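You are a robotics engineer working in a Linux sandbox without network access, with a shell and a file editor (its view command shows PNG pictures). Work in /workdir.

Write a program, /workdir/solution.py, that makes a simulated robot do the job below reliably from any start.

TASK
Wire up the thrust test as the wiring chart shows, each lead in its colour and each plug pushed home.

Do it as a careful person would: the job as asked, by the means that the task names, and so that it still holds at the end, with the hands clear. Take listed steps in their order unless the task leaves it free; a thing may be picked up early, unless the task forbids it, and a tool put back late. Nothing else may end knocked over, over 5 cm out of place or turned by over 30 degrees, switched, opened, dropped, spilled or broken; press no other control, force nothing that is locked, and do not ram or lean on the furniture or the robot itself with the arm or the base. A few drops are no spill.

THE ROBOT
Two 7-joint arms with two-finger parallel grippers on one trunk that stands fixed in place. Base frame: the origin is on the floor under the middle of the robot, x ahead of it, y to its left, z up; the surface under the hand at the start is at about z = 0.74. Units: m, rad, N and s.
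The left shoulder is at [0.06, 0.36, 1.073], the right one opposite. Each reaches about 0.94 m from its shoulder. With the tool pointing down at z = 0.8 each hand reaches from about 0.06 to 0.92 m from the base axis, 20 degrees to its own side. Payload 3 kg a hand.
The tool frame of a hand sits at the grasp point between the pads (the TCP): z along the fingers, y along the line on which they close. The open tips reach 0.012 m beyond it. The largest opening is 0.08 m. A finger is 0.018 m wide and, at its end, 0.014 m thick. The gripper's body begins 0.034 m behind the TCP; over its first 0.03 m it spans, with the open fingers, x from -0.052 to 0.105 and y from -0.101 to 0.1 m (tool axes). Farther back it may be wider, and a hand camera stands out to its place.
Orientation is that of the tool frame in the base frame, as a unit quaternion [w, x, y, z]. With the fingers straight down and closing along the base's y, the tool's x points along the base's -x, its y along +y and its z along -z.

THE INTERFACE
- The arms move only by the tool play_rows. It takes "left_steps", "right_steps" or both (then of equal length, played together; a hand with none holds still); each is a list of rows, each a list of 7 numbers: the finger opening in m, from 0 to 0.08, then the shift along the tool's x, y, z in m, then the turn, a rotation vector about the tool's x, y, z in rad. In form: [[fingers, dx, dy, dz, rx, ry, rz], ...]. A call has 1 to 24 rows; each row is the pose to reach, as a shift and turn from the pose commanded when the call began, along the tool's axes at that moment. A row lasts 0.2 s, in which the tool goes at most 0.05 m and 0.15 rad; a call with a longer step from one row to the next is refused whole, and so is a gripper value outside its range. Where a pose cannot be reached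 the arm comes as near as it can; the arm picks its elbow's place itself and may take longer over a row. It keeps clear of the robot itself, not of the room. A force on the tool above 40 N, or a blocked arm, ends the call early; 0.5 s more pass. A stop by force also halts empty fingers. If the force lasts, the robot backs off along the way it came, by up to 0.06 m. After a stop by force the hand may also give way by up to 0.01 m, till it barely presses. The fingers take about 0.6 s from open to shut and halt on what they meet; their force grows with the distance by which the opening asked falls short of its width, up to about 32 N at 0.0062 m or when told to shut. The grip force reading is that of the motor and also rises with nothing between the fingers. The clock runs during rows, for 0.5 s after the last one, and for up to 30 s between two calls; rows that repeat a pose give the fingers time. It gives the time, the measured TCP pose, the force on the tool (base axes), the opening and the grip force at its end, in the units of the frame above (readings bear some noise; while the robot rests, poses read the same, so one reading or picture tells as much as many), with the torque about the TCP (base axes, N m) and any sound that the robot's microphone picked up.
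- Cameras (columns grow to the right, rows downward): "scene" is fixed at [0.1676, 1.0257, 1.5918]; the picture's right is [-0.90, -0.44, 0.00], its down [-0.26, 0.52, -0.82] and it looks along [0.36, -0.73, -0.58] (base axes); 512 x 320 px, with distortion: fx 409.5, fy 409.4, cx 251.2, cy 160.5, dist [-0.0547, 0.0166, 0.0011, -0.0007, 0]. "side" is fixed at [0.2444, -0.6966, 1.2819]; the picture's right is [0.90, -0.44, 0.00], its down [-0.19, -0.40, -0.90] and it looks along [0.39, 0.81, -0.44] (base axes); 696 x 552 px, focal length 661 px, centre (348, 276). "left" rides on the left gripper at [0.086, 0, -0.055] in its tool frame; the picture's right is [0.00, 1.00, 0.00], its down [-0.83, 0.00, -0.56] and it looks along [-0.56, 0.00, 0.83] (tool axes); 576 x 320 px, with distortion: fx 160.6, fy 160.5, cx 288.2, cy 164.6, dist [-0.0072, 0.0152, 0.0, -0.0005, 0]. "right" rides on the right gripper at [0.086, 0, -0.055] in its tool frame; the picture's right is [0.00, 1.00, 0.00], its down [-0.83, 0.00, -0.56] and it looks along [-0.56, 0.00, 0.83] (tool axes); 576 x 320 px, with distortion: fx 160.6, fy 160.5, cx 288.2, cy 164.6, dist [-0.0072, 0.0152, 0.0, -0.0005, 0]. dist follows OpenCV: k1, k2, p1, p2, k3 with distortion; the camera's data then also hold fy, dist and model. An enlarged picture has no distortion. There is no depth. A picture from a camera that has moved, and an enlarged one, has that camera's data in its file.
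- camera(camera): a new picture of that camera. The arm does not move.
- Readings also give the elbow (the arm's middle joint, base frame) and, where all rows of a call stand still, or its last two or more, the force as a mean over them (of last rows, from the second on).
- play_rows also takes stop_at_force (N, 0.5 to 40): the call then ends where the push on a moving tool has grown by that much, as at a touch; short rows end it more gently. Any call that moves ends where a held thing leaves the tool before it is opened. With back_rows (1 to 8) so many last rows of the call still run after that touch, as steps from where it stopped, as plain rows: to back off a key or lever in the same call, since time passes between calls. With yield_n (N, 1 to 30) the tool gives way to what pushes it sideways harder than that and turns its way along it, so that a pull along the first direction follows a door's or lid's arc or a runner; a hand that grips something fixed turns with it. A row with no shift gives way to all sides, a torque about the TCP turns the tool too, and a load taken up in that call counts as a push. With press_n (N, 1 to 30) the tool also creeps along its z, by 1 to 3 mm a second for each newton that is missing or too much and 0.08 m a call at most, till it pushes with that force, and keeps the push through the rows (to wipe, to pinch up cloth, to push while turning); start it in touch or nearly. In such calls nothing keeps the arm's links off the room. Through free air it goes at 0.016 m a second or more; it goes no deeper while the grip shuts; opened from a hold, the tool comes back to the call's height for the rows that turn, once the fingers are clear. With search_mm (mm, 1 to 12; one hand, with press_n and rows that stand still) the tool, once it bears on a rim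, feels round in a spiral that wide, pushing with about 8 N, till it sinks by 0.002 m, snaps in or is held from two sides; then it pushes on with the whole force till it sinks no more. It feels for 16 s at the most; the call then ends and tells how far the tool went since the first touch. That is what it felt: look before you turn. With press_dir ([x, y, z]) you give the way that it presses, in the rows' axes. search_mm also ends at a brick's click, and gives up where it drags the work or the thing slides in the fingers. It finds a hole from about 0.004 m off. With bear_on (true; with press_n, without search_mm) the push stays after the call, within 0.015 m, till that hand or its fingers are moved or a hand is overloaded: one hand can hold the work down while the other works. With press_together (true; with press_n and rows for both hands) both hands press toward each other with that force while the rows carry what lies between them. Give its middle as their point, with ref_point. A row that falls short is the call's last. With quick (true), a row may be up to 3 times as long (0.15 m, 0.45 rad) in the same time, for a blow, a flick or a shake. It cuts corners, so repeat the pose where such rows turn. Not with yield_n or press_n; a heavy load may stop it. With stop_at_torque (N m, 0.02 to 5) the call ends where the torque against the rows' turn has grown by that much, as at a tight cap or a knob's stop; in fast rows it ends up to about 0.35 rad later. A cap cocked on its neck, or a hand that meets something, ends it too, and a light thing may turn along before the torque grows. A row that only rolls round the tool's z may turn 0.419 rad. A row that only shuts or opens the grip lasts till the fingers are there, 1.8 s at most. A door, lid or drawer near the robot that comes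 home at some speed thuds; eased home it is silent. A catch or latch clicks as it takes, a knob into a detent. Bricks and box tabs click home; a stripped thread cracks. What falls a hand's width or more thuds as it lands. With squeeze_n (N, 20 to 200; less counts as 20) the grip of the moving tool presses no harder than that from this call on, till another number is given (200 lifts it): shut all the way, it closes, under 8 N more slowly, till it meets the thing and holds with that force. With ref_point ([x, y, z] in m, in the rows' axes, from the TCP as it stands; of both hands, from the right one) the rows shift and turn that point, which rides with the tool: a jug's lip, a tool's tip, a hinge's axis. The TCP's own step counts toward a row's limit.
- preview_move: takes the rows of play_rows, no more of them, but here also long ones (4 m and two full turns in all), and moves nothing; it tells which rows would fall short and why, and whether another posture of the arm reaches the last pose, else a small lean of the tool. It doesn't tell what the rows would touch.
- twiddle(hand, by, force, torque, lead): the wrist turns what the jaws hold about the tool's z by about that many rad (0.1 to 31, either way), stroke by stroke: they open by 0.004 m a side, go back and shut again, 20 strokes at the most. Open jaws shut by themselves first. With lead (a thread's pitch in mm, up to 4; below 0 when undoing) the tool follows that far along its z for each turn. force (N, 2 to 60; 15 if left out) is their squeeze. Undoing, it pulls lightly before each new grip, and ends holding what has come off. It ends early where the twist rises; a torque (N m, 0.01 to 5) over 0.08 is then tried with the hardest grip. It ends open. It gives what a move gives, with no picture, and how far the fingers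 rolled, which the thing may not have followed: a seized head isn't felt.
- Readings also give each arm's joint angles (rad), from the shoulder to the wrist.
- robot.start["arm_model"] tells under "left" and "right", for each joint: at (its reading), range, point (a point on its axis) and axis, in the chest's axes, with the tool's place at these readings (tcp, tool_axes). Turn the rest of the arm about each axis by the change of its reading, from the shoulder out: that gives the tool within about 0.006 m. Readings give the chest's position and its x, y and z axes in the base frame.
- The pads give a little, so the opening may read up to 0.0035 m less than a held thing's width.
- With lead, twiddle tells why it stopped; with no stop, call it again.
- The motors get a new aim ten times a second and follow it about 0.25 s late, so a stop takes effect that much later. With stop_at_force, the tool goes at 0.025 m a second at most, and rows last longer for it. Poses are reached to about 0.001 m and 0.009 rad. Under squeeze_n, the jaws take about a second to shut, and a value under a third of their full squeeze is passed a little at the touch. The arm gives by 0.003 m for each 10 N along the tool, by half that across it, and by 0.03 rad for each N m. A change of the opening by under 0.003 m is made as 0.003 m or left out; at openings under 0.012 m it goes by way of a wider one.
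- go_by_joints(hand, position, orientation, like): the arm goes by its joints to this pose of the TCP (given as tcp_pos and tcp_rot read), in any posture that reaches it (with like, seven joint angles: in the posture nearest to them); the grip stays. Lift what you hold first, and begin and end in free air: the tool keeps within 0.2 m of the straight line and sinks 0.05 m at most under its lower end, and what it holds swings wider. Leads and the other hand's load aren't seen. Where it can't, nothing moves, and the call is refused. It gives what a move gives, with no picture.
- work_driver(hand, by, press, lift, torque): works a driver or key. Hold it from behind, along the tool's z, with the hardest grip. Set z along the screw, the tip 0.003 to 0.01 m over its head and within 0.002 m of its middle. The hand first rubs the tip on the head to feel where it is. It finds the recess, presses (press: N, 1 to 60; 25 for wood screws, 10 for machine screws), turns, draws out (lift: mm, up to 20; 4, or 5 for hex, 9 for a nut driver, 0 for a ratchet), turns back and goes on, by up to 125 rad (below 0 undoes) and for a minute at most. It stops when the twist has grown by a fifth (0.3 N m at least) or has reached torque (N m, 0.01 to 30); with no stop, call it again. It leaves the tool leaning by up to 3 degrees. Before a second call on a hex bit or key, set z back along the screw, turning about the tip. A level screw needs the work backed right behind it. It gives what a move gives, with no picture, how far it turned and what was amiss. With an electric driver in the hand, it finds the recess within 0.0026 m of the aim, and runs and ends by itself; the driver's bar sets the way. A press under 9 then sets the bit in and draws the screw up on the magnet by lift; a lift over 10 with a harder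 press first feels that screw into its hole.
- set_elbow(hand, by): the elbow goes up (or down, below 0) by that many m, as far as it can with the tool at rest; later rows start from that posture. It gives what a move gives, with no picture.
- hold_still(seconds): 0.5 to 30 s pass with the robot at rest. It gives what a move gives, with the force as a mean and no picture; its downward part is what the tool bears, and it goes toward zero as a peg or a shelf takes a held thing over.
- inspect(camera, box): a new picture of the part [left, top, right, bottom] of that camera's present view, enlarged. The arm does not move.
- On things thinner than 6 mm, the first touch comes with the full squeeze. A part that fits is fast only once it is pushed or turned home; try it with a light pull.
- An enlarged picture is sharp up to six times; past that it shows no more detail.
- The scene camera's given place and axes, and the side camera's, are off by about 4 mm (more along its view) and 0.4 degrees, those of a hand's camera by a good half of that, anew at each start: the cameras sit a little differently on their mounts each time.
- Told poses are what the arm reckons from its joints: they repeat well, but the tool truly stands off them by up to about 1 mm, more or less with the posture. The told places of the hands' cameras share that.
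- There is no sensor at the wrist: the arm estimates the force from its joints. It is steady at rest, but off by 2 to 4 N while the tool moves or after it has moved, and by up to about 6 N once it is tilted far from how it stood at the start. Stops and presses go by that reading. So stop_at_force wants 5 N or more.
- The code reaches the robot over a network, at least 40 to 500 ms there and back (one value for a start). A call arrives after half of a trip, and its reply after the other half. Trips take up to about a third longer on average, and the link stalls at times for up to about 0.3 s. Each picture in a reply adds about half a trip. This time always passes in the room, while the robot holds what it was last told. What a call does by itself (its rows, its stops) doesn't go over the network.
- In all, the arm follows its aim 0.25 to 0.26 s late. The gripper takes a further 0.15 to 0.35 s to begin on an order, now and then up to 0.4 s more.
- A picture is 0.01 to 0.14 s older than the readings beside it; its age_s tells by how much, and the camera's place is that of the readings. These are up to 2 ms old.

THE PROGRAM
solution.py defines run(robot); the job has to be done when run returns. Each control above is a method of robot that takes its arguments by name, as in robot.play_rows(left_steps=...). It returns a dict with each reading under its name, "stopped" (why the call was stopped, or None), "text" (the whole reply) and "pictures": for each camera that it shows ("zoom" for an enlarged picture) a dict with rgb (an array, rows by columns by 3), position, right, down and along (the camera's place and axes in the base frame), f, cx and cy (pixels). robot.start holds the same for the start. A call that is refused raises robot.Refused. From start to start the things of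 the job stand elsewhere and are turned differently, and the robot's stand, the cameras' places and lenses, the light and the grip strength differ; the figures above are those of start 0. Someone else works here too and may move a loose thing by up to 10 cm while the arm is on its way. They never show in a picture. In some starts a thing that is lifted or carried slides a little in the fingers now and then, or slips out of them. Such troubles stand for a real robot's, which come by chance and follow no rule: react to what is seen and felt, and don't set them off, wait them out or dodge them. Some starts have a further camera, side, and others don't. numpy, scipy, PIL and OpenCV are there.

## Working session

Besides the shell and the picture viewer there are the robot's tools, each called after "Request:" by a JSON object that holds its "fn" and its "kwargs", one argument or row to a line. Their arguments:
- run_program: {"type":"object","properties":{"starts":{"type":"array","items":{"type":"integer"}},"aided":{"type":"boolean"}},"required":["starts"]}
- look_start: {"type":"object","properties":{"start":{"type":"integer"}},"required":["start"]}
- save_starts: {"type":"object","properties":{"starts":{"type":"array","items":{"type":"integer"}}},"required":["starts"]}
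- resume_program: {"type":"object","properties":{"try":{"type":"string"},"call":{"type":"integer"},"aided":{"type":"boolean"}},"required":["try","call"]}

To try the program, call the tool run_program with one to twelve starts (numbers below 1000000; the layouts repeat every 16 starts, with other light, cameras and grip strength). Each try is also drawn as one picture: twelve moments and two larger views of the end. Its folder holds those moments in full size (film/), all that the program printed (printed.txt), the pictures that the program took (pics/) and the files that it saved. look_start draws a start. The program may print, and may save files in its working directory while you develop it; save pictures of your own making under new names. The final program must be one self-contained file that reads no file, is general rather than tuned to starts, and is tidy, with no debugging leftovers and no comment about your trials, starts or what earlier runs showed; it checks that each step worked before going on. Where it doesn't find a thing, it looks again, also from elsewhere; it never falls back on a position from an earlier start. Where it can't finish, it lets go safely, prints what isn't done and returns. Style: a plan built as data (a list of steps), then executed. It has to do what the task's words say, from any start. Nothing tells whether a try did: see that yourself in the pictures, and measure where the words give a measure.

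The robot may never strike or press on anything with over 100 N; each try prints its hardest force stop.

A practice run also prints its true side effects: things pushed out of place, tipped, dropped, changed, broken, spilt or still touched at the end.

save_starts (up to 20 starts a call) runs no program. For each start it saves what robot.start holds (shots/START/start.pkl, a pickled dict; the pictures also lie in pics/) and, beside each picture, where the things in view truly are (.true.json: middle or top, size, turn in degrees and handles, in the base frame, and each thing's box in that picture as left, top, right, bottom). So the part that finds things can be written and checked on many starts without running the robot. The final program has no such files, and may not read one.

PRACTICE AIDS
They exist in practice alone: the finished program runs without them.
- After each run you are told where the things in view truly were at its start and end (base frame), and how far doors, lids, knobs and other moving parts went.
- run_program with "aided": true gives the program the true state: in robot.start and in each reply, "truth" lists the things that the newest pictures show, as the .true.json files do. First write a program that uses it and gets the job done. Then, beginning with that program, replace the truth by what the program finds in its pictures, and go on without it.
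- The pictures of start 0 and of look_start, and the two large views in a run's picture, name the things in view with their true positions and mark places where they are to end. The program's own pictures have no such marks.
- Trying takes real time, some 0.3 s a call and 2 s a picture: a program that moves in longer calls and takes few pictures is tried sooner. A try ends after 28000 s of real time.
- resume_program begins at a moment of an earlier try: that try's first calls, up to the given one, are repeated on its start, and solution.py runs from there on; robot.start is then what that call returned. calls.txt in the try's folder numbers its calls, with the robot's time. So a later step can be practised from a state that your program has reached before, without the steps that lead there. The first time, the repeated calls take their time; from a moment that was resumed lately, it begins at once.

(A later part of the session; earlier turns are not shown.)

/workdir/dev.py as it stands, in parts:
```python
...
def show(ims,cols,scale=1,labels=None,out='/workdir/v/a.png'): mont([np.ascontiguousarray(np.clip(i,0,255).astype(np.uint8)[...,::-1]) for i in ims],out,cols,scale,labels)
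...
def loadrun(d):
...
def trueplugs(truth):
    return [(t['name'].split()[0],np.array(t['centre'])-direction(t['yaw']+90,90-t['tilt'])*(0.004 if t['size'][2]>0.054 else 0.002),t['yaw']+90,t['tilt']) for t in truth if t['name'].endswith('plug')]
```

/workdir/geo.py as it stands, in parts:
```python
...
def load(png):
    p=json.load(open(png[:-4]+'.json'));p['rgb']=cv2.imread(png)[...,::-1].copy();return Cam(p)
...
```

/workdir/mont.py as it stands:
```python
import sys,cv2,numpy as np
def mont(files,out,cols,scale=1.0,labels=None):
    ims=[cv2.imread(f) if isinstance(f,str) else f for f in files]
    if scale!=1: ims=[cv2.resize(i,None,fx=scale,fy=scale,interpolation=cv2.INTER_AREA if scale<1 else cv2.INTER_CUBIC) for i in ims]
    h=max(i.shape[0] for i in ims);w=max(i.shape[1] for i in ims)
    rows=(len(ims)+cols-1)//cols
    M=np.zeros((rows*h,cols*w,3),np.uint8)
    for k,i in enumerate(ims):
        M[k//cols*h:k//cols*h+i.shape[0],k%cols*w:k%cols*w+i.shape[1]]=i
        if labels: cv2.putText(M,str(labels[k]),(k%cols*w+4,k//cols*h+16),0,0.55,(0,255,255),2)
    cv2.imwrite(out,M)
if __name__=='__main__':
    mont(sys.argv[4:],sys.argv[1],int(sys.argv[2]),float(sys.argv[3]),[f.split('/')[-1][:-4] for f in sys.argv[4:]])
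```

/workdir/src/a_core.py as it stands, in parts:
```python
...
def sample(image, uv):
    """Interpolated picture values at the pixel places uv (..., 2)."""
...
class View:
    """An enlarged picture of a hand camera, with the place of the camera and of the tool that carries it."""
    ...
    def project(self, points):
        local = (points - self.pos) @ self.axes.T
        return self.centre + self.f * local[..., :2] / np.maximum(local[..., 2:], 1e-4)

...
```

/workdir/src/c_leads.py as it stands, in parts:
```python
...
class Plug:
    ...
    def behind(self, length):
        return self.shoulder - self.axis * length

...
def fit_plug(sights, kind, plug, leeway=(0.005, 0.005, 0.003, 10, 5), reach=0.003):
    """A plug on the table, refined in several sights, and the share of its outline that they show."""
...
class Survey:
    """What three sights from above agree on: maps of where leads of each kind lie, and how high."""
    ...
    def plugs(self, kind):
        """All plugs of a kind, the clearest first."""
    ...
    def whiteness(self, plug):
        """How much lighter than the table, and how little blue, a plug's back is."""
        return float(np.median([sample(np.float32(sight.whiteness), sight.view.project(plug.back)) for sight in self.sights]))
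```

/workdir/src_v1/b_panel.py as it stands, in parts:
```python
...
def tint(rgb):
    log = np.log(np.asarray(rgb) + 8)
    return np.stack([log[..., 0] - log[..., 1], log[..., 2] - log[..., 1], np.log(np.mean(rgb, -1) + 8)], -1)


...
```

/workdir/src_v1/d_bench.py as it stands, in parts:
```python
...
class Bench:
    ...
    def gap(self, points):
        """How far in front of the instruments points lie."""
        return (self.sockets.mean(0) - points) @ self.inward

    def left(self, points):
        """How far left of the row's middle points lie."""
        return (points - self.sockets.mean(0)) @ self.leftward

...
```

```bash
cd /workdir; cat src/b_panel.py; cat dev.py; cat t10.py; cat t11.py; cat exp4.py; ls runs
```

```text
# ---------------------------------------------------------------- the camera's mount

# The seam between a dark pad and its light finger in the tool frame, y counted from the pad's face.
PAD_SEAM = np.array([(0.0094, 0.0092, 0.0071), (0.0094, 0.0092, -0.0068),
                     (0.0094, 0.0078, -0.0068), (-0.0086, 0.0078, -0.0068)])


def peak_offsets(profiles, offsets):
    """For each row of profiles: the offset of its highest value, between the samples, and that value."""
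    best = np.clip(np.argmax(profiles, 1), 1, profiles.shape[1] - 2)
    a, b, c = (profiles[np.arange(len(best)), best + k] for k in (-1, 0, 1))
    between = np.clip((a - c) / np.minimum(2 * (a - 2 * b + c), -1e-9), -1, 1)
    return offsets[best] + between * (offsets[1] - offsets[0]), b


def measure_mount(view, width):
    """How far the camera sits off its told place in the tool frame, from a picture of the open fingers."""
    grey = cv2.GaussianBlur(view.rgb.mean(2), (0, 0), 1.0)
    points, normals = [], []
    for sign in (1, -1):
        seam = (PAD_SEAM + Y * width / 2) * [1, sign, 1] @ view.tool_rot.T + view.tool_pos
        for a, b, shares in zip(seam, seam[1:], (np.linspace(0.1, 0.85, 14), [0.5], np.linspace(0.12, 0.85, 14))):
            du, dv = unit(view.project(b) - view.project(a))
            points += [a + (b - a) * share for share in shares]
            normals += [np.array([dv, -du]) * sign] * len(shares)
    points, normals = np.array(points), np.array(normals)

    def seen(error):
        return view.project(points - (error @ view.tool_rot.T)[..., None, :])

    grid = np.mgrid[-12:13, -8:9, -10:11].reshape(3, -1).T * 0.001
    uv = seen(grid)
    contrast = np.log((sample(grey, uv + 3 * normals) + 10) / (sample(grey, uv - 3 * normals) + 10))
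    error = grid[np.argmax(np.minimum(contrast, 1.0).mean(1))]
    offsets = np.arange(-5, 5.1, 0.5)
    for _ in range(3):
        uv = seen(error)
        profiles = sample(grey, uv[:, None] + offsets[:, None] * normals[:, None])
        edges = uv + peak_offsets(np.gradient(profiles, axis=1), offsets)[0][:, None] * normals
        fit = least_squares(lambda e: np.sum((seen(e) - edges) * normals, 1), error,
                            x_scale=1e-3, loss="soft_l1", f_scale=0.4)
        error = fit.x
    if np.mean(np.abs(fit.fun) < 1.0) < 0.8:
        raise Setback("the fingers' seams were not seen clearly")
    return error


# ---------------------------------------------------------------- the sockets

# Each instrument with its sockets from left to right, and the way from the first socket of all to its first.
INSTRUMENTS = [("supply", ["+", "-"], 0.0), ("controller", ["+", "-", "U", "V", "W", "SIG"], 0.124),
               ("stand", ["U", "V", "W", "LOAD"], 0.412), ("console", ["SIG", "LOAD"], 0.626)]
SOCKET_PITCH = 0.043
SOCKET_HEIGHT = 0.04
RING_RADIUS = 0.01
SOCKETS = [f"{name} {label}" for name, labels, _ in INSTRUMENTS for label in labels]
SOCKET_WAY = np.array([way + k * SOCKET_PITCH for _, labels, way in INSTRUMENTS for k in range(len(labels))])


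def ring_likeness(grey, radius):
    """How well the edges around each pixel follow a circle of that radius."""
    grey = cv2.GaussianBlur(grey, (0, 0), 0.8)
    gx, gy = cv2.Sobel(grey, -1, 1, 0) / 8, cv2.Sobel(grey, -1, 0, 1) / 8
    power = gx * gx + gy * gy + 4
    reach = int(radius * 1.3) + 1
    v, u = np.mgrid[-reach:reach + 1, -reach:reach + 1]
    band = np.exp(-((np.hypot(u, v) - radius) / (0.09 * radius)) ** 2)
    turn = 2 * np.arctan2(v, u)
    return (cv2.filter2D((gx * gx - gy * gy) / power, -1, np.float32(band * np.cos(turn)))
            + cv2.filter2D(2 * gx * gy / power, -1, np.float32(band * np.sin(turn)))) / band.sum()


def find_socket_row(views):
    """The rough places of all sockets and the heading in which a plug goes in, from views of the whole row."""
    xs, top, res, columns = np.arange(0.62, 0.94, 0.004), 0.7, 0.001, 1300
    likeness = np.zeros((len(xs), columns))
    for view in views:
        for k, x in enumerate(xs):
            rgb, shown = view.rectify(np.array([x, top, TABLE + SOCKET_HEIGHT + 16 * res]),
                                      -Y * res, -Z * res, columns, 33)
            found = ring_likeness(rgb.mean(2), RING_RADIUS / res) * shown.all(0)
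            likeness[k] = np.maximum(likeness[k], found[15:18].max(0))
    likeness = ndimage.maximum_filter(likeness, (3, 9))
    way = SOCKET_WAY - SOCKET_WAY.mean()
    best = (0.0,)
    for yaw in np.arange(-12, 12.1, 0.5):
        rows = np.round(way * np.sin(np.radians(yaw)) / 0.004).astype(int)
        cols = np.round(way * np.cos(np.radians(yaw)) / res).astype(int)
        total = sum(ndimage.shift(likeness, (-r, -c), order=0) for r, c in zip(rows, cols))
        total = ndimage.uniform_filter(total, (3, 9)) / len(way)
        k, column = np.unravel_index(np.argmax(total), total.shape)
        best = max(best, (total[k, column], yaw, xs[k], top - column * res))
    if best[0] < 0.36:
        raise Setback("the row of sockets was not found")
    _, yaw, x, y = best
    return np.array([x, y, TABLE + SOCKET_HEIGHT]) + way[:, None] * direction(yaw - 90), yaw


def find_ring(view, near, yaw, within=0.008):
    """The pixel at the middle of the socket ring that lies near a place, or None."""
    res, across = 0.0004, direction(yaw - 90)
    half = int((RING_RADIUS * 1.4 + within) / res)
    origin = near + (Z - across) * half * res
    rgb, shown = view.rectify(origin, across * res, -Z * res, 2 * half + 1, 2 * half + 1)
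    grey = rgb.mean(2)
    edge = half - int(within / res)
    likeness = ring_likeness(grey, 0.96 * RING_RADIUS / res)[edge:-edge, edge:-edge]
    middle = np.array(np.unravel_index(np.argmax(likeness), likeness.shape)[::-1], float) + edge
    angles = np.linspace(0, 2 * np.pi, 72, endpoint=False)
    spokes = np.stack([np.cos(angles), np.sin(angles)], 1)
    radii = RING_RADIUS / res + np.arange(-4, 4.1, 0.25)
    grey = cv2.GaussianBlur(grey, (0, 0), 0.8)
    for _ in range(2):
        uv = middle + spokes[:, None] * radii[:, None]
        rim, strength = peak_offsets(-np.gradient(sample(grey, uv), 0.25, axis=1), radii)
        fit = least_squares(lambda p: p[0] + spokes @ p[1:] - rim, [np.median(rim), 0, 0], loss="cauchy", f_scale=0.3)
        middle += fit.x[1:]
    good = (np.abs(fit.fun) < 0.7) & (strength > 2) & (sample(np.float32(shown), uv[:, -1]) > 0.99)
    if good.mean() < 0.7 or abs(fit.x[0] * res / RING_RADIUS - 1) > 0.1:
        return None
    return view.project(origin + (middle[0] * across - middle[1] * Z) * res)


def fit_instrument(sightings, rough, yaw):
    """The places of an instrument's sockets and their heading, from sightings (socket number, view, pixel)."""
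    way = (np.arange(len(rough)) - (len(rough) - 1) / 2) * SOCKET_PITCH

    def places(p):
        return p[:3] + way[:, None] * direction(p[3] - 90)

    def misfit(p):
        errors = [(view.project(places(p)[k]) - uv) * np.linalg.norm(p[:3] - view.pos) / view.f / 0.0002
                  for k, view, uv in sightings]
        return np.concatenate([*errors, [(p[3] - yaw) / 0.5]])

    if len({k for k, _, _ in sightings}) < 2 or len(sightings) < 3:
        raise Setback("too few sockets were seen")
    fit = least_squares(misfit, [*rough.mean(0), yaw], x_scale=[1e-3, 1e-3, 1e-3, 1], loss="soft_l1")
    if np.median(np.abs(fit.fun)) > 2.5:
        raise Setback("the sockets' pictures do not agree")
    return places(fit.x), fit.x[3]


# ---------------------------------------------------------------- the chart

# Logarithms of red over green and of blue over green, and of the brightness against white paper.
WIRE_TINTS = {"red": (1.45, 0.0, -0.95), "black": (0.0, 0.0, -1.9), "yellow": (0.2, -1.2, -0.35),
              "green": (-0.95, -0.65, -0.95), "blue": (-0.65, 0.75, -0.85), "white": (0.0, 0.0, -0.05),
              "grey": (0.0, 0.05, -0.5)}
COLOURS = list(WIRE_TINTS)


def tint(rgb):
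    log = np.log(np.asarray(rgb) + 8)
    return np.stack([log[..., 0] - log[..., 1], log[..., 2] - log[..., 1], np.log(np.mean(rgb, -1) + 8)], -1)


def find_terminals(grey):
    """The chart's row of white terminal dots from left to right (the camera is upside down), and their radius."""
    least_light = cv2.GaussianBlur(grey, (0, 0), 0.7)
    best = (0.0,)
    for radius in np.arange(3.5, 8.1, 0.5):
        v, u = np.mgrid[:grey.shape[0], :grey.shape[1]]
        pixels = np.stack([u, v], -1).astype(np.float32)

        def around(share, degrees):
            return np.array([sample(least_light, pixels + direction(a)[:2] * radius * share) for a in degrees])

        inside = np.minimum(around(0.65, range(0, 360, 45)).min(0), least_light)
        score = cv2.GaussianBlur(inside - around(1.4, range(-30, 211, 30)).max(0), (0, 0), 0.8)
        v, u = np.nonzero((score == ndimage.maximum_filter(score, 9)) & (score > 12))
        dots, weights = np.stack([u, v], 1).astype(float), score[v, u]
        for a in dots:
            for b in dots[dots[:, 0] > a[0] + 20 * radius]:
                along = unit(b - a)
                near = np.nonzero(np.abs((dots - a) @ [-along[1], along[0]]) < 2.0)[0]
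                near = near[np.argsort(-weights[near])[:len(SOCKETS)]]
                if len(near) == len(SOCKETS) and weights[near].sum() > best[0]:
                    best = (weights[near].sum(), dots[near][np.argsort(-dots[near, 0])], radius)
    if not best[0]:
        raise Setback("the chart's terminals were not found")
    return best[1:]


def read_chart(view):
    """For each colour, the numbers of the two sockets that the chart joins with it."""
    dots, _ = find_terminals(view.rgb.min(2))
    gaps = np.linalg.norm(np.diff(dots, axis=0), axis=1)
    pitch = np.median(gaps)
    between_instruments = np.diff(SOCKET_WAY) > 1.2 * SOCKET_PITCH
    if np.any((gaps > 1.3 * pitch) != between_instruments):
        raise Setback("the chart's terminals do not match the instruments")
    across = unit(dots[0] - dots[-1])
    down = np.array([across[1], -across[0]])
    stems = dots[:, None] + down * pitch * np.linspace(0.8, 1.25, 7)[:, None]
    paper = np.percentile(sample(view.rgb, stems + across * pitch / 2).reshape(-1, 3), 70, axis=0)
    strips = tint(np.median(sample(view.rgb, stems[:, :, None] + across * np.linspace(-0.8, 0.8, 5)[:, None]), (1, 2)))
    cost = np.linalg.norm((strips - tint(paper))[:, None] - np.repeat(list(WIRE_TINTS.values()), 2, 0), axis=2)
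    terminals, wires = linear_sum_assignment(cost)
    chosen = cost[:, wires]
    swapped = chosen + chosen.T - np.diag(chosen)[:, None] - np.diag(chosen)
    if swapped[wires[:, None] // 2 != wires // 2].min() < 0.1:
        raise Setback("the chart's colours were not clear")
    return {colour: tuple(int(t) for t in terminals[wires // 2 == k]) for k, colour in enumerate(COLOURS)}


import glob,pickle,json,sys,time
exec(''.join(open(f).read() for f in sorted(glob.glob('/workdir/src/[a-y]_*.py'))))
from mont import mont
np.set_printoptions(precision=4,suppress=True,linewidth=200)
def show(ims,cols,scale=1,labels=None,out='/workdir/v/a.png'): mont([np.ascontiguousarray(np.clip(i,0,255).astype(np.uint8)[...,::-1]) for i in ims],out,cols,scale,labels)
def loadview(png,err=np.zeros(3)):
    p=json.load(open(png[:-4]+'.json'));p['rgb']=cv2.imread(png)[...,::-1].copy();return View(p,err)
from types import SimpleNamespace as NS
DRAW=dict(red=(255,40,40),yellow=(255,230,0),green=(0,220,0),blue=(60,90,255),black=(150,60,200),pale=(255,255,255))
def loadrun(d):
    log,calls,extra=pickle.load(open(d+'/log.pkl','rb'));hands={}
    for l in log:
        if l['side'] not in hands and (l['tag']=='finger' or 'calibrate' in l['stack']):
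            e=measure_mount(View(l['pic'],np.zeros(3)),l['width']);hands[l['side']]=(e,finger_white(View(l['pic'],e),l['width']))
    B=Bench(np.array(extra['sockets']),extra['yaw'])
    def sight(l):
        e,w=hands[l['side']];return Sight(View(l['pic'],e),NS(width=l['width'],white=w),B)
    return log,calls,B,sight
def mapimg(S,k=1.5):
    im=sum(S.maps[c][...,None]*np.array(DRAW[c]) for c in KINDS)+(~S.seen)[...,None]*40
    return cv2.resize(np.clip(im,0,255).astype(np.uint8),None,fx=k,fy=k)
def drawlead(im,S,plugs,traces,k=1.5):
    q=lambda p:tuple(int(v) for v in (S.cells(p)+0.5)*k)
    for p in plugs: cv2.arrowedLine(im,q(p.behind(BODY)),q(p.behind(-PIN)),(0,255,255),1,tipLength=0.2)
    for t in traces:
        for p in t[::2]: cv2.circle(im,q(p),1 if p[2]<0.748 else 2,(0,0,0) if p[2]<0.748 else (255,128,0),-1)
def trueplugs(truth):
    return [(t['name'].split()[0],np.array(t['centre'])-direction(t['yaw']+90,90-t['tilt'])*(0.004 if t['size'][2]>0.054 else 0.002),t['yaw']+90,t['tilt']) for t in truth if t['name'].endswith('plug')]
from dev import *
d=sys.argv[1];log,calls,B,sight=loadrun(d)
L=[l for l in log if 'survey' in l['stack']][1::3]
a,b=int(sys.argv[2]),int(sys.argv[3]);L=[l for l in L if a<=l['n']<=b][::int(sys.argv[4]) if len(sys.argv)>4 else 1][:16]
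show([l['pic']['rgb'][::-1,::-1] for l in L],4 if len(L)>9 else 3,0.8 if len(L)>9 else 1,['%d %s'%(l['n'],[s for s in l['stack'] if s in('pull_back','plug_in','find_leads')][:1]) for l in L])
from dev import *
d=sys.argv[1];log,calls,B,sight=loadrun(d)
L=[l for l in log if 'survey' in l['stack']]
T=[L[i:i+3] for i in range(0,len(L),3)]
want=[int(v) for v in sys.argv[3:]];kind=sys.argv[2]
ims=[]
for t in T:
    if not any(t[0]['n']<=w<=t[2]['n'] for w in want): continue
    ss=[sight(l) for l in t]
    v=ss[1].view;c=v.pos-0.32*(Z-0.45*B.inward)
    t0=time.time();S=Survey(ss,c,(0.4,0.48));P=S.plugs(kind)
    print(t[1]['n'],'%.1fs'%(time.time()-t0),[(round(float(B.gap(p.shoulder)),3),round(float(B.left(p.shoulder)),3),round(heading(p.axis)),round(S.whiteness(p),2)) for p in P])
    im=mapimg(S,1.2);drawlead(im,S,P,[],1.2)
    ims+=[v.rgb[::-1,::-1],ss[1].masks[kind][::-1,::-1,None].repeat(3,2)*255,im[::-1,::-1]]
show(ims,3)


PLAN = PLAN[:7] + [Step(Job.pull_back, (c,)) for c in ("grey", "black")] + [Step(Job.wire, (c,), tries=2) for c in ("grey", "black")] + [Step(Job.check)]
strong = Job.push
def weak(self, hand, home, rot):
    if hand.width < 0.009:
        return strong(self, hand, home, rot)
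    hand.go((home, rot), step=0.001, stop_at_force=8)
    print(f"   weak {(home - hand.told_pos) @ self.bench.inward * 1000:.1f}", hand.force.round(0), hand.heard)
    return "snap" in hand.heard
Job.push = weak
002_start0
003_start0
004_start0
005_start0
005_start16
006_start0
007_start1
007_start100
007_start105
007_start21
007_start42
007_start63
008_start0
008_start3
009_start21
009_start42
009_start63
010_start3
011_start21
011_start3
012_start21
012_start3
012_start42
012_start63
```

```bash
cd /workdir; nproc; free -g; cat runs/012_start21/notes.txt | cut -c1-170
```

```text
2
               total        used        free      shared  buff/cache   available
Mem:               3           0           3           0           0           3
Swap:              0           0           0
[69 72s]    pale left [0.66 0.66]
[69 72s]    pale right [0.7  0.7  0.5  0.45]
[75 80s]    pale [0.75 0.75 0.47 0.42] 0.64
[75 80s] grey pull back 0.143 aside -0.070 at 71 of 96, best 71
[98 116s]    pale [0.41 0.4  0.74 0.74] 0.61
[98 116s] grey -> 11: gap 0.020 left -0.206 yaw -4 z 0.748 clutter 2.25
[98 116s] grey -> 13: gap 0.022 left -0.258 yaw -4 z 0.747 clutter 0.0
[98 116s]    rearrange behind 0.226 allowed 8 cost 0.96 by [-0.022 -0.138 -0.003] turn 38 -> gap 0.097 left -0.272 yaw 34
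[113 139s]    pale [0.73 0.51 0.51] 0.61
[113 139s] grey -> 11: gap 0.105 left -0.239 yaw 47 z 0.746 clutter 92.25
[113 139s] grey -> 13: gap 0.080 left -0.297 yaw 49 z 0.747 clutter 69.75
[113 139s]    rearrange behind 0.058 allowed 8 cost 0.66 by [-0.067  0.087 -0.003] turn -89 -> gap 0.168 left -0.233 yaw -42
[128 165s]    pale [0.7  0.5  0.7  0.54] 0.63
[128 165s] grey -> 11: gap 0.155 left -0.227 yaw -30 z 0.746 clutter 78.75
[128 165s] grey -> 13: gap 0.074 left -0.300 yaw 8 z 0.748 clutter 2.25
[138 180s]    lean 22.4 hold [-15.5   0.   14.9] fingers 7.9
[141 188s]    touch 8.4 [ 3. -2. -2.] 
[142 190s]    weak 5.4 [-0. -3. -2.] 
[149 198s]    seat pale out 4.9 share 0.88 [0.41, 0.88, 0.88, 0.22, 0.16]
[154 208s]    sleeve 0.0058
[155 211s]    push 5.8 [ 2.  1. -1.]  True
[156 214s]    push 3.9 [-1.  0.  0.]  True
[163 221s]    seat pale out 4.5 share 0.78 [0.44, 0.78, 0.78, 0.16, 0.16]
[168 230s]    sleeve 0.0055
[169 233s]    push 6.9 [-2. -1.  2.]  True
[170 236s]    push 5.0 [ 2. -0.  2.]  True
[177 243s]    seat pale out 4.5 share 0.62 [0.41, 0.62, 0.38, 0.22, 0.19]
[182 253s]    sleeve 0.0055
[183 255s]    push 6.3 [-1. -1.  2.]  True
[184 259s]    push 2.5 [-4. -2.  2.]  True
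[187 264s] Setback: the grey plug did not stay in console LOAD.
[193 269s]    pale [0.55 0.76] 0.63
[199 275s]    pale [0.76 0.54 0.76] 0.63
[199 275s] grey -> 11: gap 0.135 left -0.214 yaw 23 z 0.744 clutter 33.75
[199 275s]    rearrange behind 0.110 allowed 8 cost 0.70 by [-0.02  -0.057 -0.003] turn 10 -> gap 0.169 left -0.260 yaw 34
[214 300s]    pale [0.67 0.58 0.67] 0.63
[220 306s]    pale [0.71 0.56 0.71] 0.63
[220 306s] grey -> 11: gap 0.180 left -0.254 yaw 59 z 0.748 clutter 20.25
[220 306s]    rearrange behind 0.102 allowed 8 cost 0.75 by [-0.077 -0.117 -0.003] turn -17 -> gap 0.233 left -0.382 yaw 42
[235 333s]    pale [0.6  0.77 0.57] 0.63
[235 333s] grey -> 11: gap 0.242 left -0.377 yaw 48 z 0.747 clutter 6.75
[245 350s]    lean 27.4 hold [-15.1   0.   15.4] fingers 6.8
[248 359s]    touch 5.3 [ 1. -1. -2.] 
[249 361s]    weak 5.2 [-0. -1. -2.] 
[256 369s]    seat pale out 5.0 share 1.00 [0.59, 1.0, 1.0, 0.25, 0.12]
[261 379s]    sleeve 0.0058
[262 382s]    push 5.9 [1. 0. 0.]  True
[263 385s]    push 0.9 [-27.  -3.   3.] snap False
[272 397s]    pale [0.54] 0.63
[272 397s] grey -> 13: gap 0.081 left -0.390 yaw -44 z 0.750 clutter 69.75
[272 397s]    rearrange behind 0.054 allowed 8 cost 0.46 by [-0.084  0.01  -0.019] turn 35 -> gap 0.150 left -0.352 yaw -9
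[287 428s]    pale [0.71 0.71] 0.63
[293 433s]    pale [0.49 0.76] 0.63
[299 439s]    pale [0.76 0.76 0.51] 0.63
[299 439s] grey -> 13: gap 0.202 left -0.369 yaw -66 z 0.750 clutter 38.25
[299 439s]    rearrange behind 0.102 allowed 8 cost 0.86 by [ 0.109  0.017 -0.023] turn -56 -> gap 0.172 left -0.315 yaw -122
[314 466s]    pale [0.69 0.69 0.5 ] 0.63
[314 466s] grey -> 13: gap 0.169 left -0.322 yaw -124 z 0.750 clutter 42.75
[314 466s]    rearrange behind 0.054 allowed 8 cost 0.65 by [-0.078  0.077 -0.02 ] turn 74 -> gap 0.182 left -0.242 yaw -50
[323 487s] Setback: the grey lead is not plugged in yet.
[330 497s] black -> 3: gap 0.138 left 0.272 yaw -8 z 0.744 clutter 0.0
[340 512s]    lean 23.3 hold [-15.7   0.   15.2] fingers 6.9
[343 522s]    touch 7.2 [-6.  1. -3.] 
[344 523s]    weak 7.1 [-5.  2. -3.] 
[351 530s]    seat black out 6.1 share 0.78 [0.34, 0.72, 0.78, 0.25, 0.22]
[356 540s]    sleeve 0.0058
[357 542s]    push 8.1 [-1.  1. -2.]  True
[358 545s]    push 5.5 [-4.  2. -2.]  True
[365 553s]    seat black out 5.7 share 0.81 [0.5, 0.81, 0.78, 0.19, 0.22]
[370 563s]    sleeve 0.0058
[371 565s]    push 5.8 [-4.  2. -0.]  True
[372 568s]    push -0.1 [-28.   6.   4.] snap False
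[381 580s] black -> 1: gap 0.132 left 0.326 yaw 72 z 0.746 clutter 0.0
[391 600s]    lean 24.1 hold [-15.9   0.   15.1] fingers 7.3
[394 609s]    touch 12.4 [ 2. -0. -5.] 
[395 616s]    search [8.5 0.  0.2] [-1.  0. -4.]  True
[396 617s]    weak 8.5 [-3.  0. -3.] 
[403 624s]    seat black out 5.7 share 0.91 [0.38, 0.91, 0.84, 0.22, 0.12]
[408 634s]    sleeve 0.0058
[409 636s]    push 6.3 [-2. -1. -3.]  True
[410 640s]    push 0.6 [-31.   2.   0.] snap False
[417 648s]    seat black out -0.8 share 0.84 [0.84, 0.38, 0.16, 0.16, 0.09]
[421 650s]    seat black out -0.3 share 0.78 [0.72, 0.78, 0.28, 0.12, 0.09]
[426 659s]    seat pale out -0.4 share 1.00 [1.0, 0.94, 0.25, 0.09, 0.06]
[427 662s] Not done: the red lead is not plugged into supply +; the red lead is not plugged into controller +; the yellow lead is not plugged into controller U; the yello
```

```bash
cd /workdir; grep -h -A0 -E "push|touch|search|Setback|rearrange" runs/011_start21/notes.txt | cut -c1-150; ls runs/011_start21
```

```text
[178 252s] Setback, trying again: the grey plug is no longer where it was seen.
--
[190 266s] Setback, trying again: the grey plug is no longer where it was seen.
--
[202 278s] Setback, trying again: the grey plug is no longer where it was seen.
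--
[223 312s]    touch 7.9 [-1. -1. -3.] 
[224 315s]    push 4.1 [-5.  2. -3.]  True
[225 318s]    push -0.2 [-28.   7.   2.] snap False
--
[248 366s]    touch 6.4 [-0. -1. -3.] 
[249 368s]    push 4.6 [ 0. -2. -0.]  True
[250 371s]    push -1.3 [-17.  -3.   4.] snap False
--
[272 407s]    touch 5.6 [ 4. -2. -0.] 
[273 409s]    push 2.1 [-14.  -6.   5.]  False
[274 412s]    push -3.0 [-29.  -8.   6.] snap False
--
[283 423s]    rearrange behind 0.017 allowed 8 cost 0.02 by [ 0.059  0.055 -0.005] turn -70 -> gap 0.100 left 0.075 yaw 0
--
[316 486s]    touch 11.5 [ 0.  0. -3.] 
[317 503s]    search [ 4.5 -0.7 -1.2] [-6. -2. -5.]  None
[318 505s]    push 0.7 [-18.   1.  -2.] snap False
--
[343 547s]    touch 12.2 [ 1. -1. -2.] 
[344 564s]    search [ 5.5 -0.8 -0.9] [-6. -4. -3.]  None
[345 567s]    push 4.7 [-4. -4. -4.]  True
[346 570s]    push 0.1 [-30.  -0.   0.] snap False
--
[356 583s]    rearrange behind 0.017 allowed 8 cost 0.00 by [ 0.014 -0.026 -0.006] turn 95 -> gap 0.175 left -0.124 yaw 0
--
[388 644s]    touch 5.4 [ 1. -2. -3.] 
[389 646s]    push 0.9 [-10.  -3.   2.] snap False
--
[412 684s]    touch 18.6 [-3. -1. -1.] 
[413 690s]    search [12.5 -0.9  3.1] [-4.  1. -4.]  stopped in row 4 (left hand): it sank and bears again, or is held from two sides; the commanded p
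[414 692s]    push 11.4 [-3.  1. -4.]  True
[415 694s]    push 11.3 [-7.  1. -0.]  True
--
[422 705s]    touch 18.0 [-3. -1. -4.] 
[423 710s]    search [11.9 -1.1  3.7] [-3. -0. -3.]  stopped in row 4 (left hand): it sank and bears again, or is held from two sides; the commanded p
[424 713s]    push 11.4 [-3. -0. -3.]  True
[425 715s]    push 10.6 [-2.  0. -3.]  True
[427 717s] Setback, trying again: the black plug did not click into controller -.
--
[451 759s]    touch 11.1 [ 2.  0. -4.] 
[452 765s]    search [ 6.4 -0.7  0.6] [-2.  0. -2.]  stopped in row 4 (left hand): it sank and bears again, or is held from two sides; the commanded p
[453 768s]    push 5.3 [-3. -0. -0.]  True
[454 771s]    push -0.2 [-29.   4.   7.] snap False
--
[476 809s]    touch 13.3 [ 1. -1. -3.] 
[477 819s]    search [ 6.9 -1.2 -1.1] [-3. -3. -4.]  stopped in row 4 (left hand): it sank and bears again, or is held from two sides; the commanded p
[478 821s]    push 6.7 [-3. -2. -3.]  True
[479 824s]    push 1.5 [-31.  -1.   2.] snap False
--
[488 835s]    rearrange behind 0.090 allowed 8 cost 0.86 by [-0.051 -0.031 -0.002] turn 22 -> gap 0.216 left 0.135 yaw -2
--
[517 887s]    touch 11.5 [-0.  1. -2.] 
[518 904s]    search [ 6.  -0.9 -2.5] [-12.   4.  -8.]  None
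[519 907s]    push 0.9 [-27.   4.  -5.] snap False
--
[542 948s]    touch 19.7 [-4. -0. -2.] 
[543 952s]    search [ 7.6 -1.1 -1.6] [-4. -0. -1.]  stopped in row 4 (left hand): it sank and bears again, or is held from two sides; the commanded p
[544 954s]    push 5.4 [-2. -1. -3.]  True
[545 958s]    push 1.7 [-31.   1.   2.] snap False
--
[569 996s]    touch 16.5 [-1. -2. -0.] 
[570 1000s]    search [ 3.9 -0.2 -1.2] [-0. -2. -0.]  stopped in row 4 (right hand): it sank and bears again, or is held from two sides; the commanded
[571 1002s]    push 1.2 [-14.  -3.   2.] snap False
--
[581 1014s]    rearrange behind 0.017 allowed 8 cost 0.01 by [-0.001  0.02  -0.007] turn -81 -> gap 0.160 left 0.062 yaw 0
--
[600 1046s]    rearrange behind 0.050 allowed 8 cost 0.44 by [-0.058 -0.017 -0.005] turn -16 -> gap 0.185 left 0.022 yaw 15
--
[615 1075s]    rearrange behind 0.017 allowed 8 cost 0.02 by [ 0.02   0.026 -0.004] turn -60 -> gap 0.175 left 0.047 yaw 0
--
[647 1134s]    touch 10.7 [-2. -0. -2.] 
[648 1138s]    push 1.7 [-17.   5.   1.]  False
[649 1140s]    push -3.2 [-35.   8.   6.] snap False
calls.txt
film
film.png
log.pkl
notes.txt
pics
printed.txt
solution.py
```

```bash
cd /workdir; sed -i 's/im=mapimg(S,1.2);drawlead(im,S,P,\[\],1.2)/im=mapimg(S,1.2);drawlead(im,S,P,[S.trace(kind,p,[q.behind(BODY+SLEEVE) for q in P if q is not p]) for p in P],1.2)/' t11.py; python3 t11.py runs/012_start21 pale 74 112 219
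```

```text
73 1.3s [(0.066, -0.083, 6, 0.75), (0.062, -0.134, 4, 0.75), (0.021, -0.258, -4, 0.47), (0.017, -0.206, -3, 0.42)]
111 1.3s [(0.226, -0.135, 28, 0.73), (0.08, -0.297, 49, 0.51), (0.105, -0.239, 47, 0.51)]
218 1.2s [(0.217, -0.118, 15, 0.71), (0.18, -0.254, 58, 0.56), (0.225, -0.133, 26, 0.71)]
```

View /workdir/v/a.png

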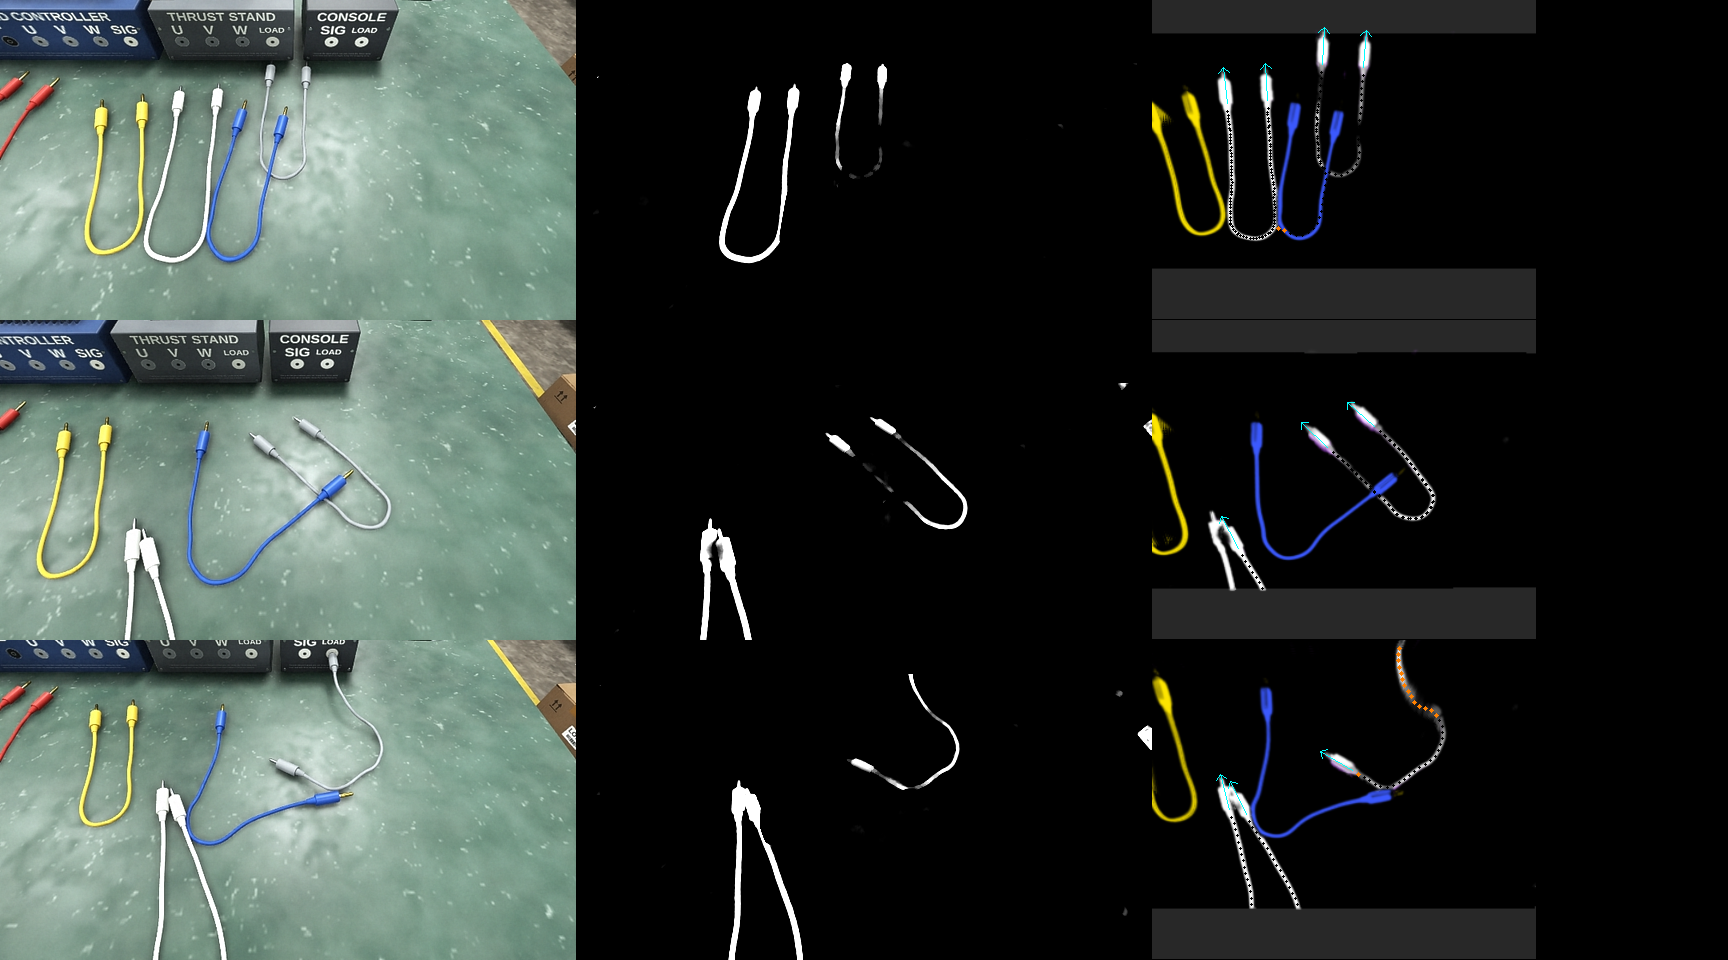

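```bash
cd /workdir; cat > t16.py <<'E'
from dev import *
out=[]
for d in sys.argv[2:]:
    log,calls,B,sight=loadrun(d)
    L=[l for l in log if 'survey' in l['stack']]
    T=[L[i:i+3] for i in range(0,len(L)-2,3)]
    for t in T:
        v=View(t[1]['pic'],np.zeros(3));c=v.pos-0.32*(Z-0.45*B.inward)
        if B.left(c)>0.2: continue
        ss=[sight(l) for l in t]
        S=Survey(ss,c,(0.4,0.48));P=S.plugs('pale')
        W=[p[1] for l in t for p in trueplugs(l['truth']) if p[0]=='white']
        for p in P:
            if B.gap(p.shoulder)<0.008: continue
            white=any(np.linalg.norm(w-p.middle)<0.01 for w in W)
            _,share=fit_plug(ss,'pale',p)
            side=np.cross(Z,p.axis)
            rec=dict(run=d,n=t[1]['n'],side=t[1]['side'],white=white,w=S.whiteness(p),share=share,plug=(p.shoulder,p.axis),views=[])
            for s in ss:
                v=s.view
                g=p.behind(np.linspace(-0.025,0.055,81)[:,None,None])+side*np.linspace(-0.02,0.02,41)[:,None]+Z*0.002
                pixels=np.stack(np.meshgrid(*map(np.arange,v.size)),-1)
                tt=tint(v.rgb)
                rec['views'].append(dict(patch=sample(v.rgb,v.project(g)),mask=sample(s.masks['pale'],v.project(g)),back=sample(v.rgb,v.project(p.back)),w=sample(np.float32(s.whiteness),v.project(p.back)),table=np.percentile(v.rgb[~s.unseen],30,axis=0),eye=v.pos))
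            out.append(rec)
    print(d,len(out),flush=True)
pickle.dump(out,open(sys.argv[1],'wb'))
E
(python3 t16.py /tmp/p1.pkl runs/012_start21 runs/012_start42 runs/011_start3 > /tmp/o1 2>&1 &  python3 t16.py /tmp/p2.pkl runs/012_start63 runs/012_start3 runs/011_start21 >/tmp/o2 2>&1; wait); cat /tmp/o1 /tmp/o2
cat > t17.py <<'E'
from dev import *
R=sum([pickle.load(open(f,'rb')) for f in sys.argv[1:]],[])
for key in sorted({(r['run'],r['side']) for r in R}):
    print(key)
    for w in (True,False):
        rs=[r for r in R if (r['run'],r['side'])==key and r['white']==w]
        print('  ',w,' '.join('%.2f(%d)'%(r['w'],r['share']*10) for r in sorted(rs,key=lambda r:r['w'])))
E
python3 t17.py /tmp/p1.pkl /tmp/p2.pkl
```

```text
runs/012_start21 51
runs/012_start42 75
runs/011_start3 121
runs/012_start63 53
runs/012_start3 96
runs/011_start21 148
('runs/011_start21', 'left')
   True 0.66(7) 0.66(8) 0.75(8)
   False 0.59(5)
('runs/011_start21', 'right')
   True 0.70(8) 0.71(8) 0.72(7) 0.72(8) 0.72(8) 0.72(8) 0.72(8) 0.72(8) 0.72(8) 0.73(7) 0.73(7) 0.73(5) 0.74(8) 0.74(6) 0.75(8) 0.75(8) 0.75(8) 0.75(8) 0.78(8) 0.78(7)
   False 0.41(7) 0.42(7) 0.44(7) 0.47(7) 0.47(8) 0.49(7) 0.53(6) 0.55(7) 0.55(7) 0.55(7) 0.55(7) 0.55(6) 0.55(7) 0.56(7) 0.56(6) 0.56(6) 0.56(6) 0.56(7) 0.56(7) 0.57(5) 0.57(5) 0.57(7) 0.58(6) 0.58(7) 0.58(7) 0.59(5) 0.59(5) 0.60(5)
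('runs/011_start3', 'left')
   True 0.87(7) 0.87(7) 0.93(7)
   False 
('runs/011_start3', 'right')
   True 0.91(7) 0.92(6) 0.92(7) 0.92(5) 0.93(7) 0.93(7) 0.93(6) 0.94(7) 0.94(6) 0.94(6) 0.94(6) 0.95(6) 0.96(6) 0.96(6) 0.96(4) 0.96(6) 0.97(6) 0.99(5) 1.01(5)
   False 0.51(5) 0.52(6) 0.55(5) 0.59(6) 0.60(7) 0.61(6) 0.61(7) 0.61(4) 0.61(5) 0.61(6) 0.61(4) 0.61(7) 0.62(6) 0.62(6) 0.64(4) 0.64(4) 0.64(6) 0.65(4) 0.65(4) 0.65(4) 0.66(5) 0.67(3) 0.67(4) 0.67(5)
('runs/012_start21', 'left')
   True 0.66(7) 0.66(8)
   False 
('runs/012_start21', 'right')
   True 0.67(5) 0.67(6) 0.69(5) 0.69(4) 0.70(6) 0.70(5) 0.70(8) 0.70(8) 0.70(5) 0.71(4) 0.71(3) 0.71(5) 0.71(6) 0.71(8) 0.71(8) 0.73(7) 0.73(6) 0.74(5) 0.74(6) 0.75(8) 0.75(8) 0.76(6) 0.76(5) 0.76(6) 0.76(5) 0.76(5) 0.77(4)
   False 0.40(7) 0.40(7) 0.41(7) 0.42(7) 0.45(7) 0.45(7) 0.47(8) 0.49(7) 0.50(7) 0.50(6) 0.50(7) 0.51(7) 0.51(7) 0.51(6) 0.54(8) 0.54(6) 0.54(7) 0.55(7) 0.56(7) 0.57(7) 0.58(7) 0.60(7)
('runs/012_start3', 'left')
   True 0.87(7) 0.87(6)
   False 
('runs/012_start3', 'right')
   True 0.86(4) 0.86(5) 0.88(5) 0.88(4) 0.90(5) 0.91(7) 0.92(6) 0.92(7) 0.92(7) 0.92(7) 0.92(7) 0.93(7) 0.93(7) 0.96(6) 0.97(7)
   False 0.04(3) 0.21(4) 0.24(3) 0.41(4) 0.41(3) 0.43(4) 0.43(4) 0.46(3) 0.46(4) 0.46(5) 0.48(4) 0.50(6) 0.51(4) 0.51(6) 0.51(6) 0.55(4) 0.56(6) 0.57(4) 0.60(5) 0.62(5) 0.62(5) 0.62(7) 0.62(6) 0.62(6) 0.75(4) 0.83(5)
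('runs/012_start42', 'left')
   True 1.09(5) 1.10(5)
   False 
('runs/012_start42', 'right')
   True 0.95(6) 0.95(6) 0.95(7) 0.95(6) 0.95(6) 0.95(6) 0.96(6) 0.96(7) 0.96(6) 0.96(6) 1.00(7) 1.00(7)
   False 0.62(8) 0.63(7) 0.63(7) 0.63(8) 0.65(7) 0.65(8) 0.65(8) 0.67(8) 0.68(8) 0.69(7)
('runs/012_start63', 'left')
   True 1.19(5) 1.20(5)
   False 
('runs/012_start63', 'right')
   True 0.99(4) 1.02(5) 1.02(5) 1.04(5) 1.04(4) 1.05(6) 1.05(6) 1.06(6) 1.06(7) 1.09(5) 1.09(5) 1.09(5) 1.10(4)
   False 0.40(4) 0.42(4) 0.46(4) 0.47(4) 0.49(3) 0.49(5) 0.50(6) 0.51(4) 0.51(4) 0.51(6) 0.52(4) 0.54(4) 0.54(4) 0.54(6) 0.54(5) 0.55(5) 0.55(5) 0.55(3) 0.56(4) 0.56(7) 0.58(5) 0.58(6) 0.59(4) 0.59(5) 0.59(6) 0.60(4) 0.60(6) 0.61(5) 0.62(4) 0.64(5) 0.65(6) 0.69(3) 0.70(3) 0.75(3) 0.77(3) 0.83(3) 0.86(3) 0.89(2)
```

```bash
cd /workdir; cat > t18.py <<'E'
from dev import *
R=sum([pickle.load(open(f,'rb')) for f in ('/tmp/p1.pkl','/tmp/p2.pkl')],[])
ims=[];lab=[]
for key in ['runs/012_start21','runs/012_start3','runs/012_start63','runs/012_start42']:
    rs=[r for r in R if r['run']==key and r['side']=='right']
    W=sorted([r for r in rs if r['white']],key=lambda r:r['w']);G=sorted([r for r in rs if not r['white']],key=lambda r:r['w'])
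    sel=[W[0],W[-1]]+[G[int(k)] for k in np.linspace(0,len(G)-1,10)]
    for r in sel:
        ims.append(np.hstack([v['patch'] for v in r['views']]));lab.append('%s %.2f %d'%('W' if r['white'] else 'g',r['w'],r['n']))
    print(key,'table',rs[0]['views'][1]['table'],'white',np.median([v['back'] for v in W[len(W)//2]['views']],(0,1)),'grey',np.median([v['back'] for v in G[len(G)//2]['views']],(0,1)))
show(ims,6,2,lab)
E
python3 t18.py
```

```text
runs/012_start21 table [115. 144. 128.] white [254.7734 254.7251 254.6533] grey [218.7456 227.6875 230.5029]
runs/012_start3 table [ 80. 102.  98.] white [225.916  229.4355 230.1934] grey [174.7212 183.5972 194.0186]
runs/012_start63 table [ 78. 100.  93.] white [237.7554 241.9849 240.2534] grey [164.1572 174.2881 183.5762]
runs/012_start42 table [72. 92. 83.] white [237.5078 248.0781 244.6621] grey [173.8535 186.2559 188.5918]
```

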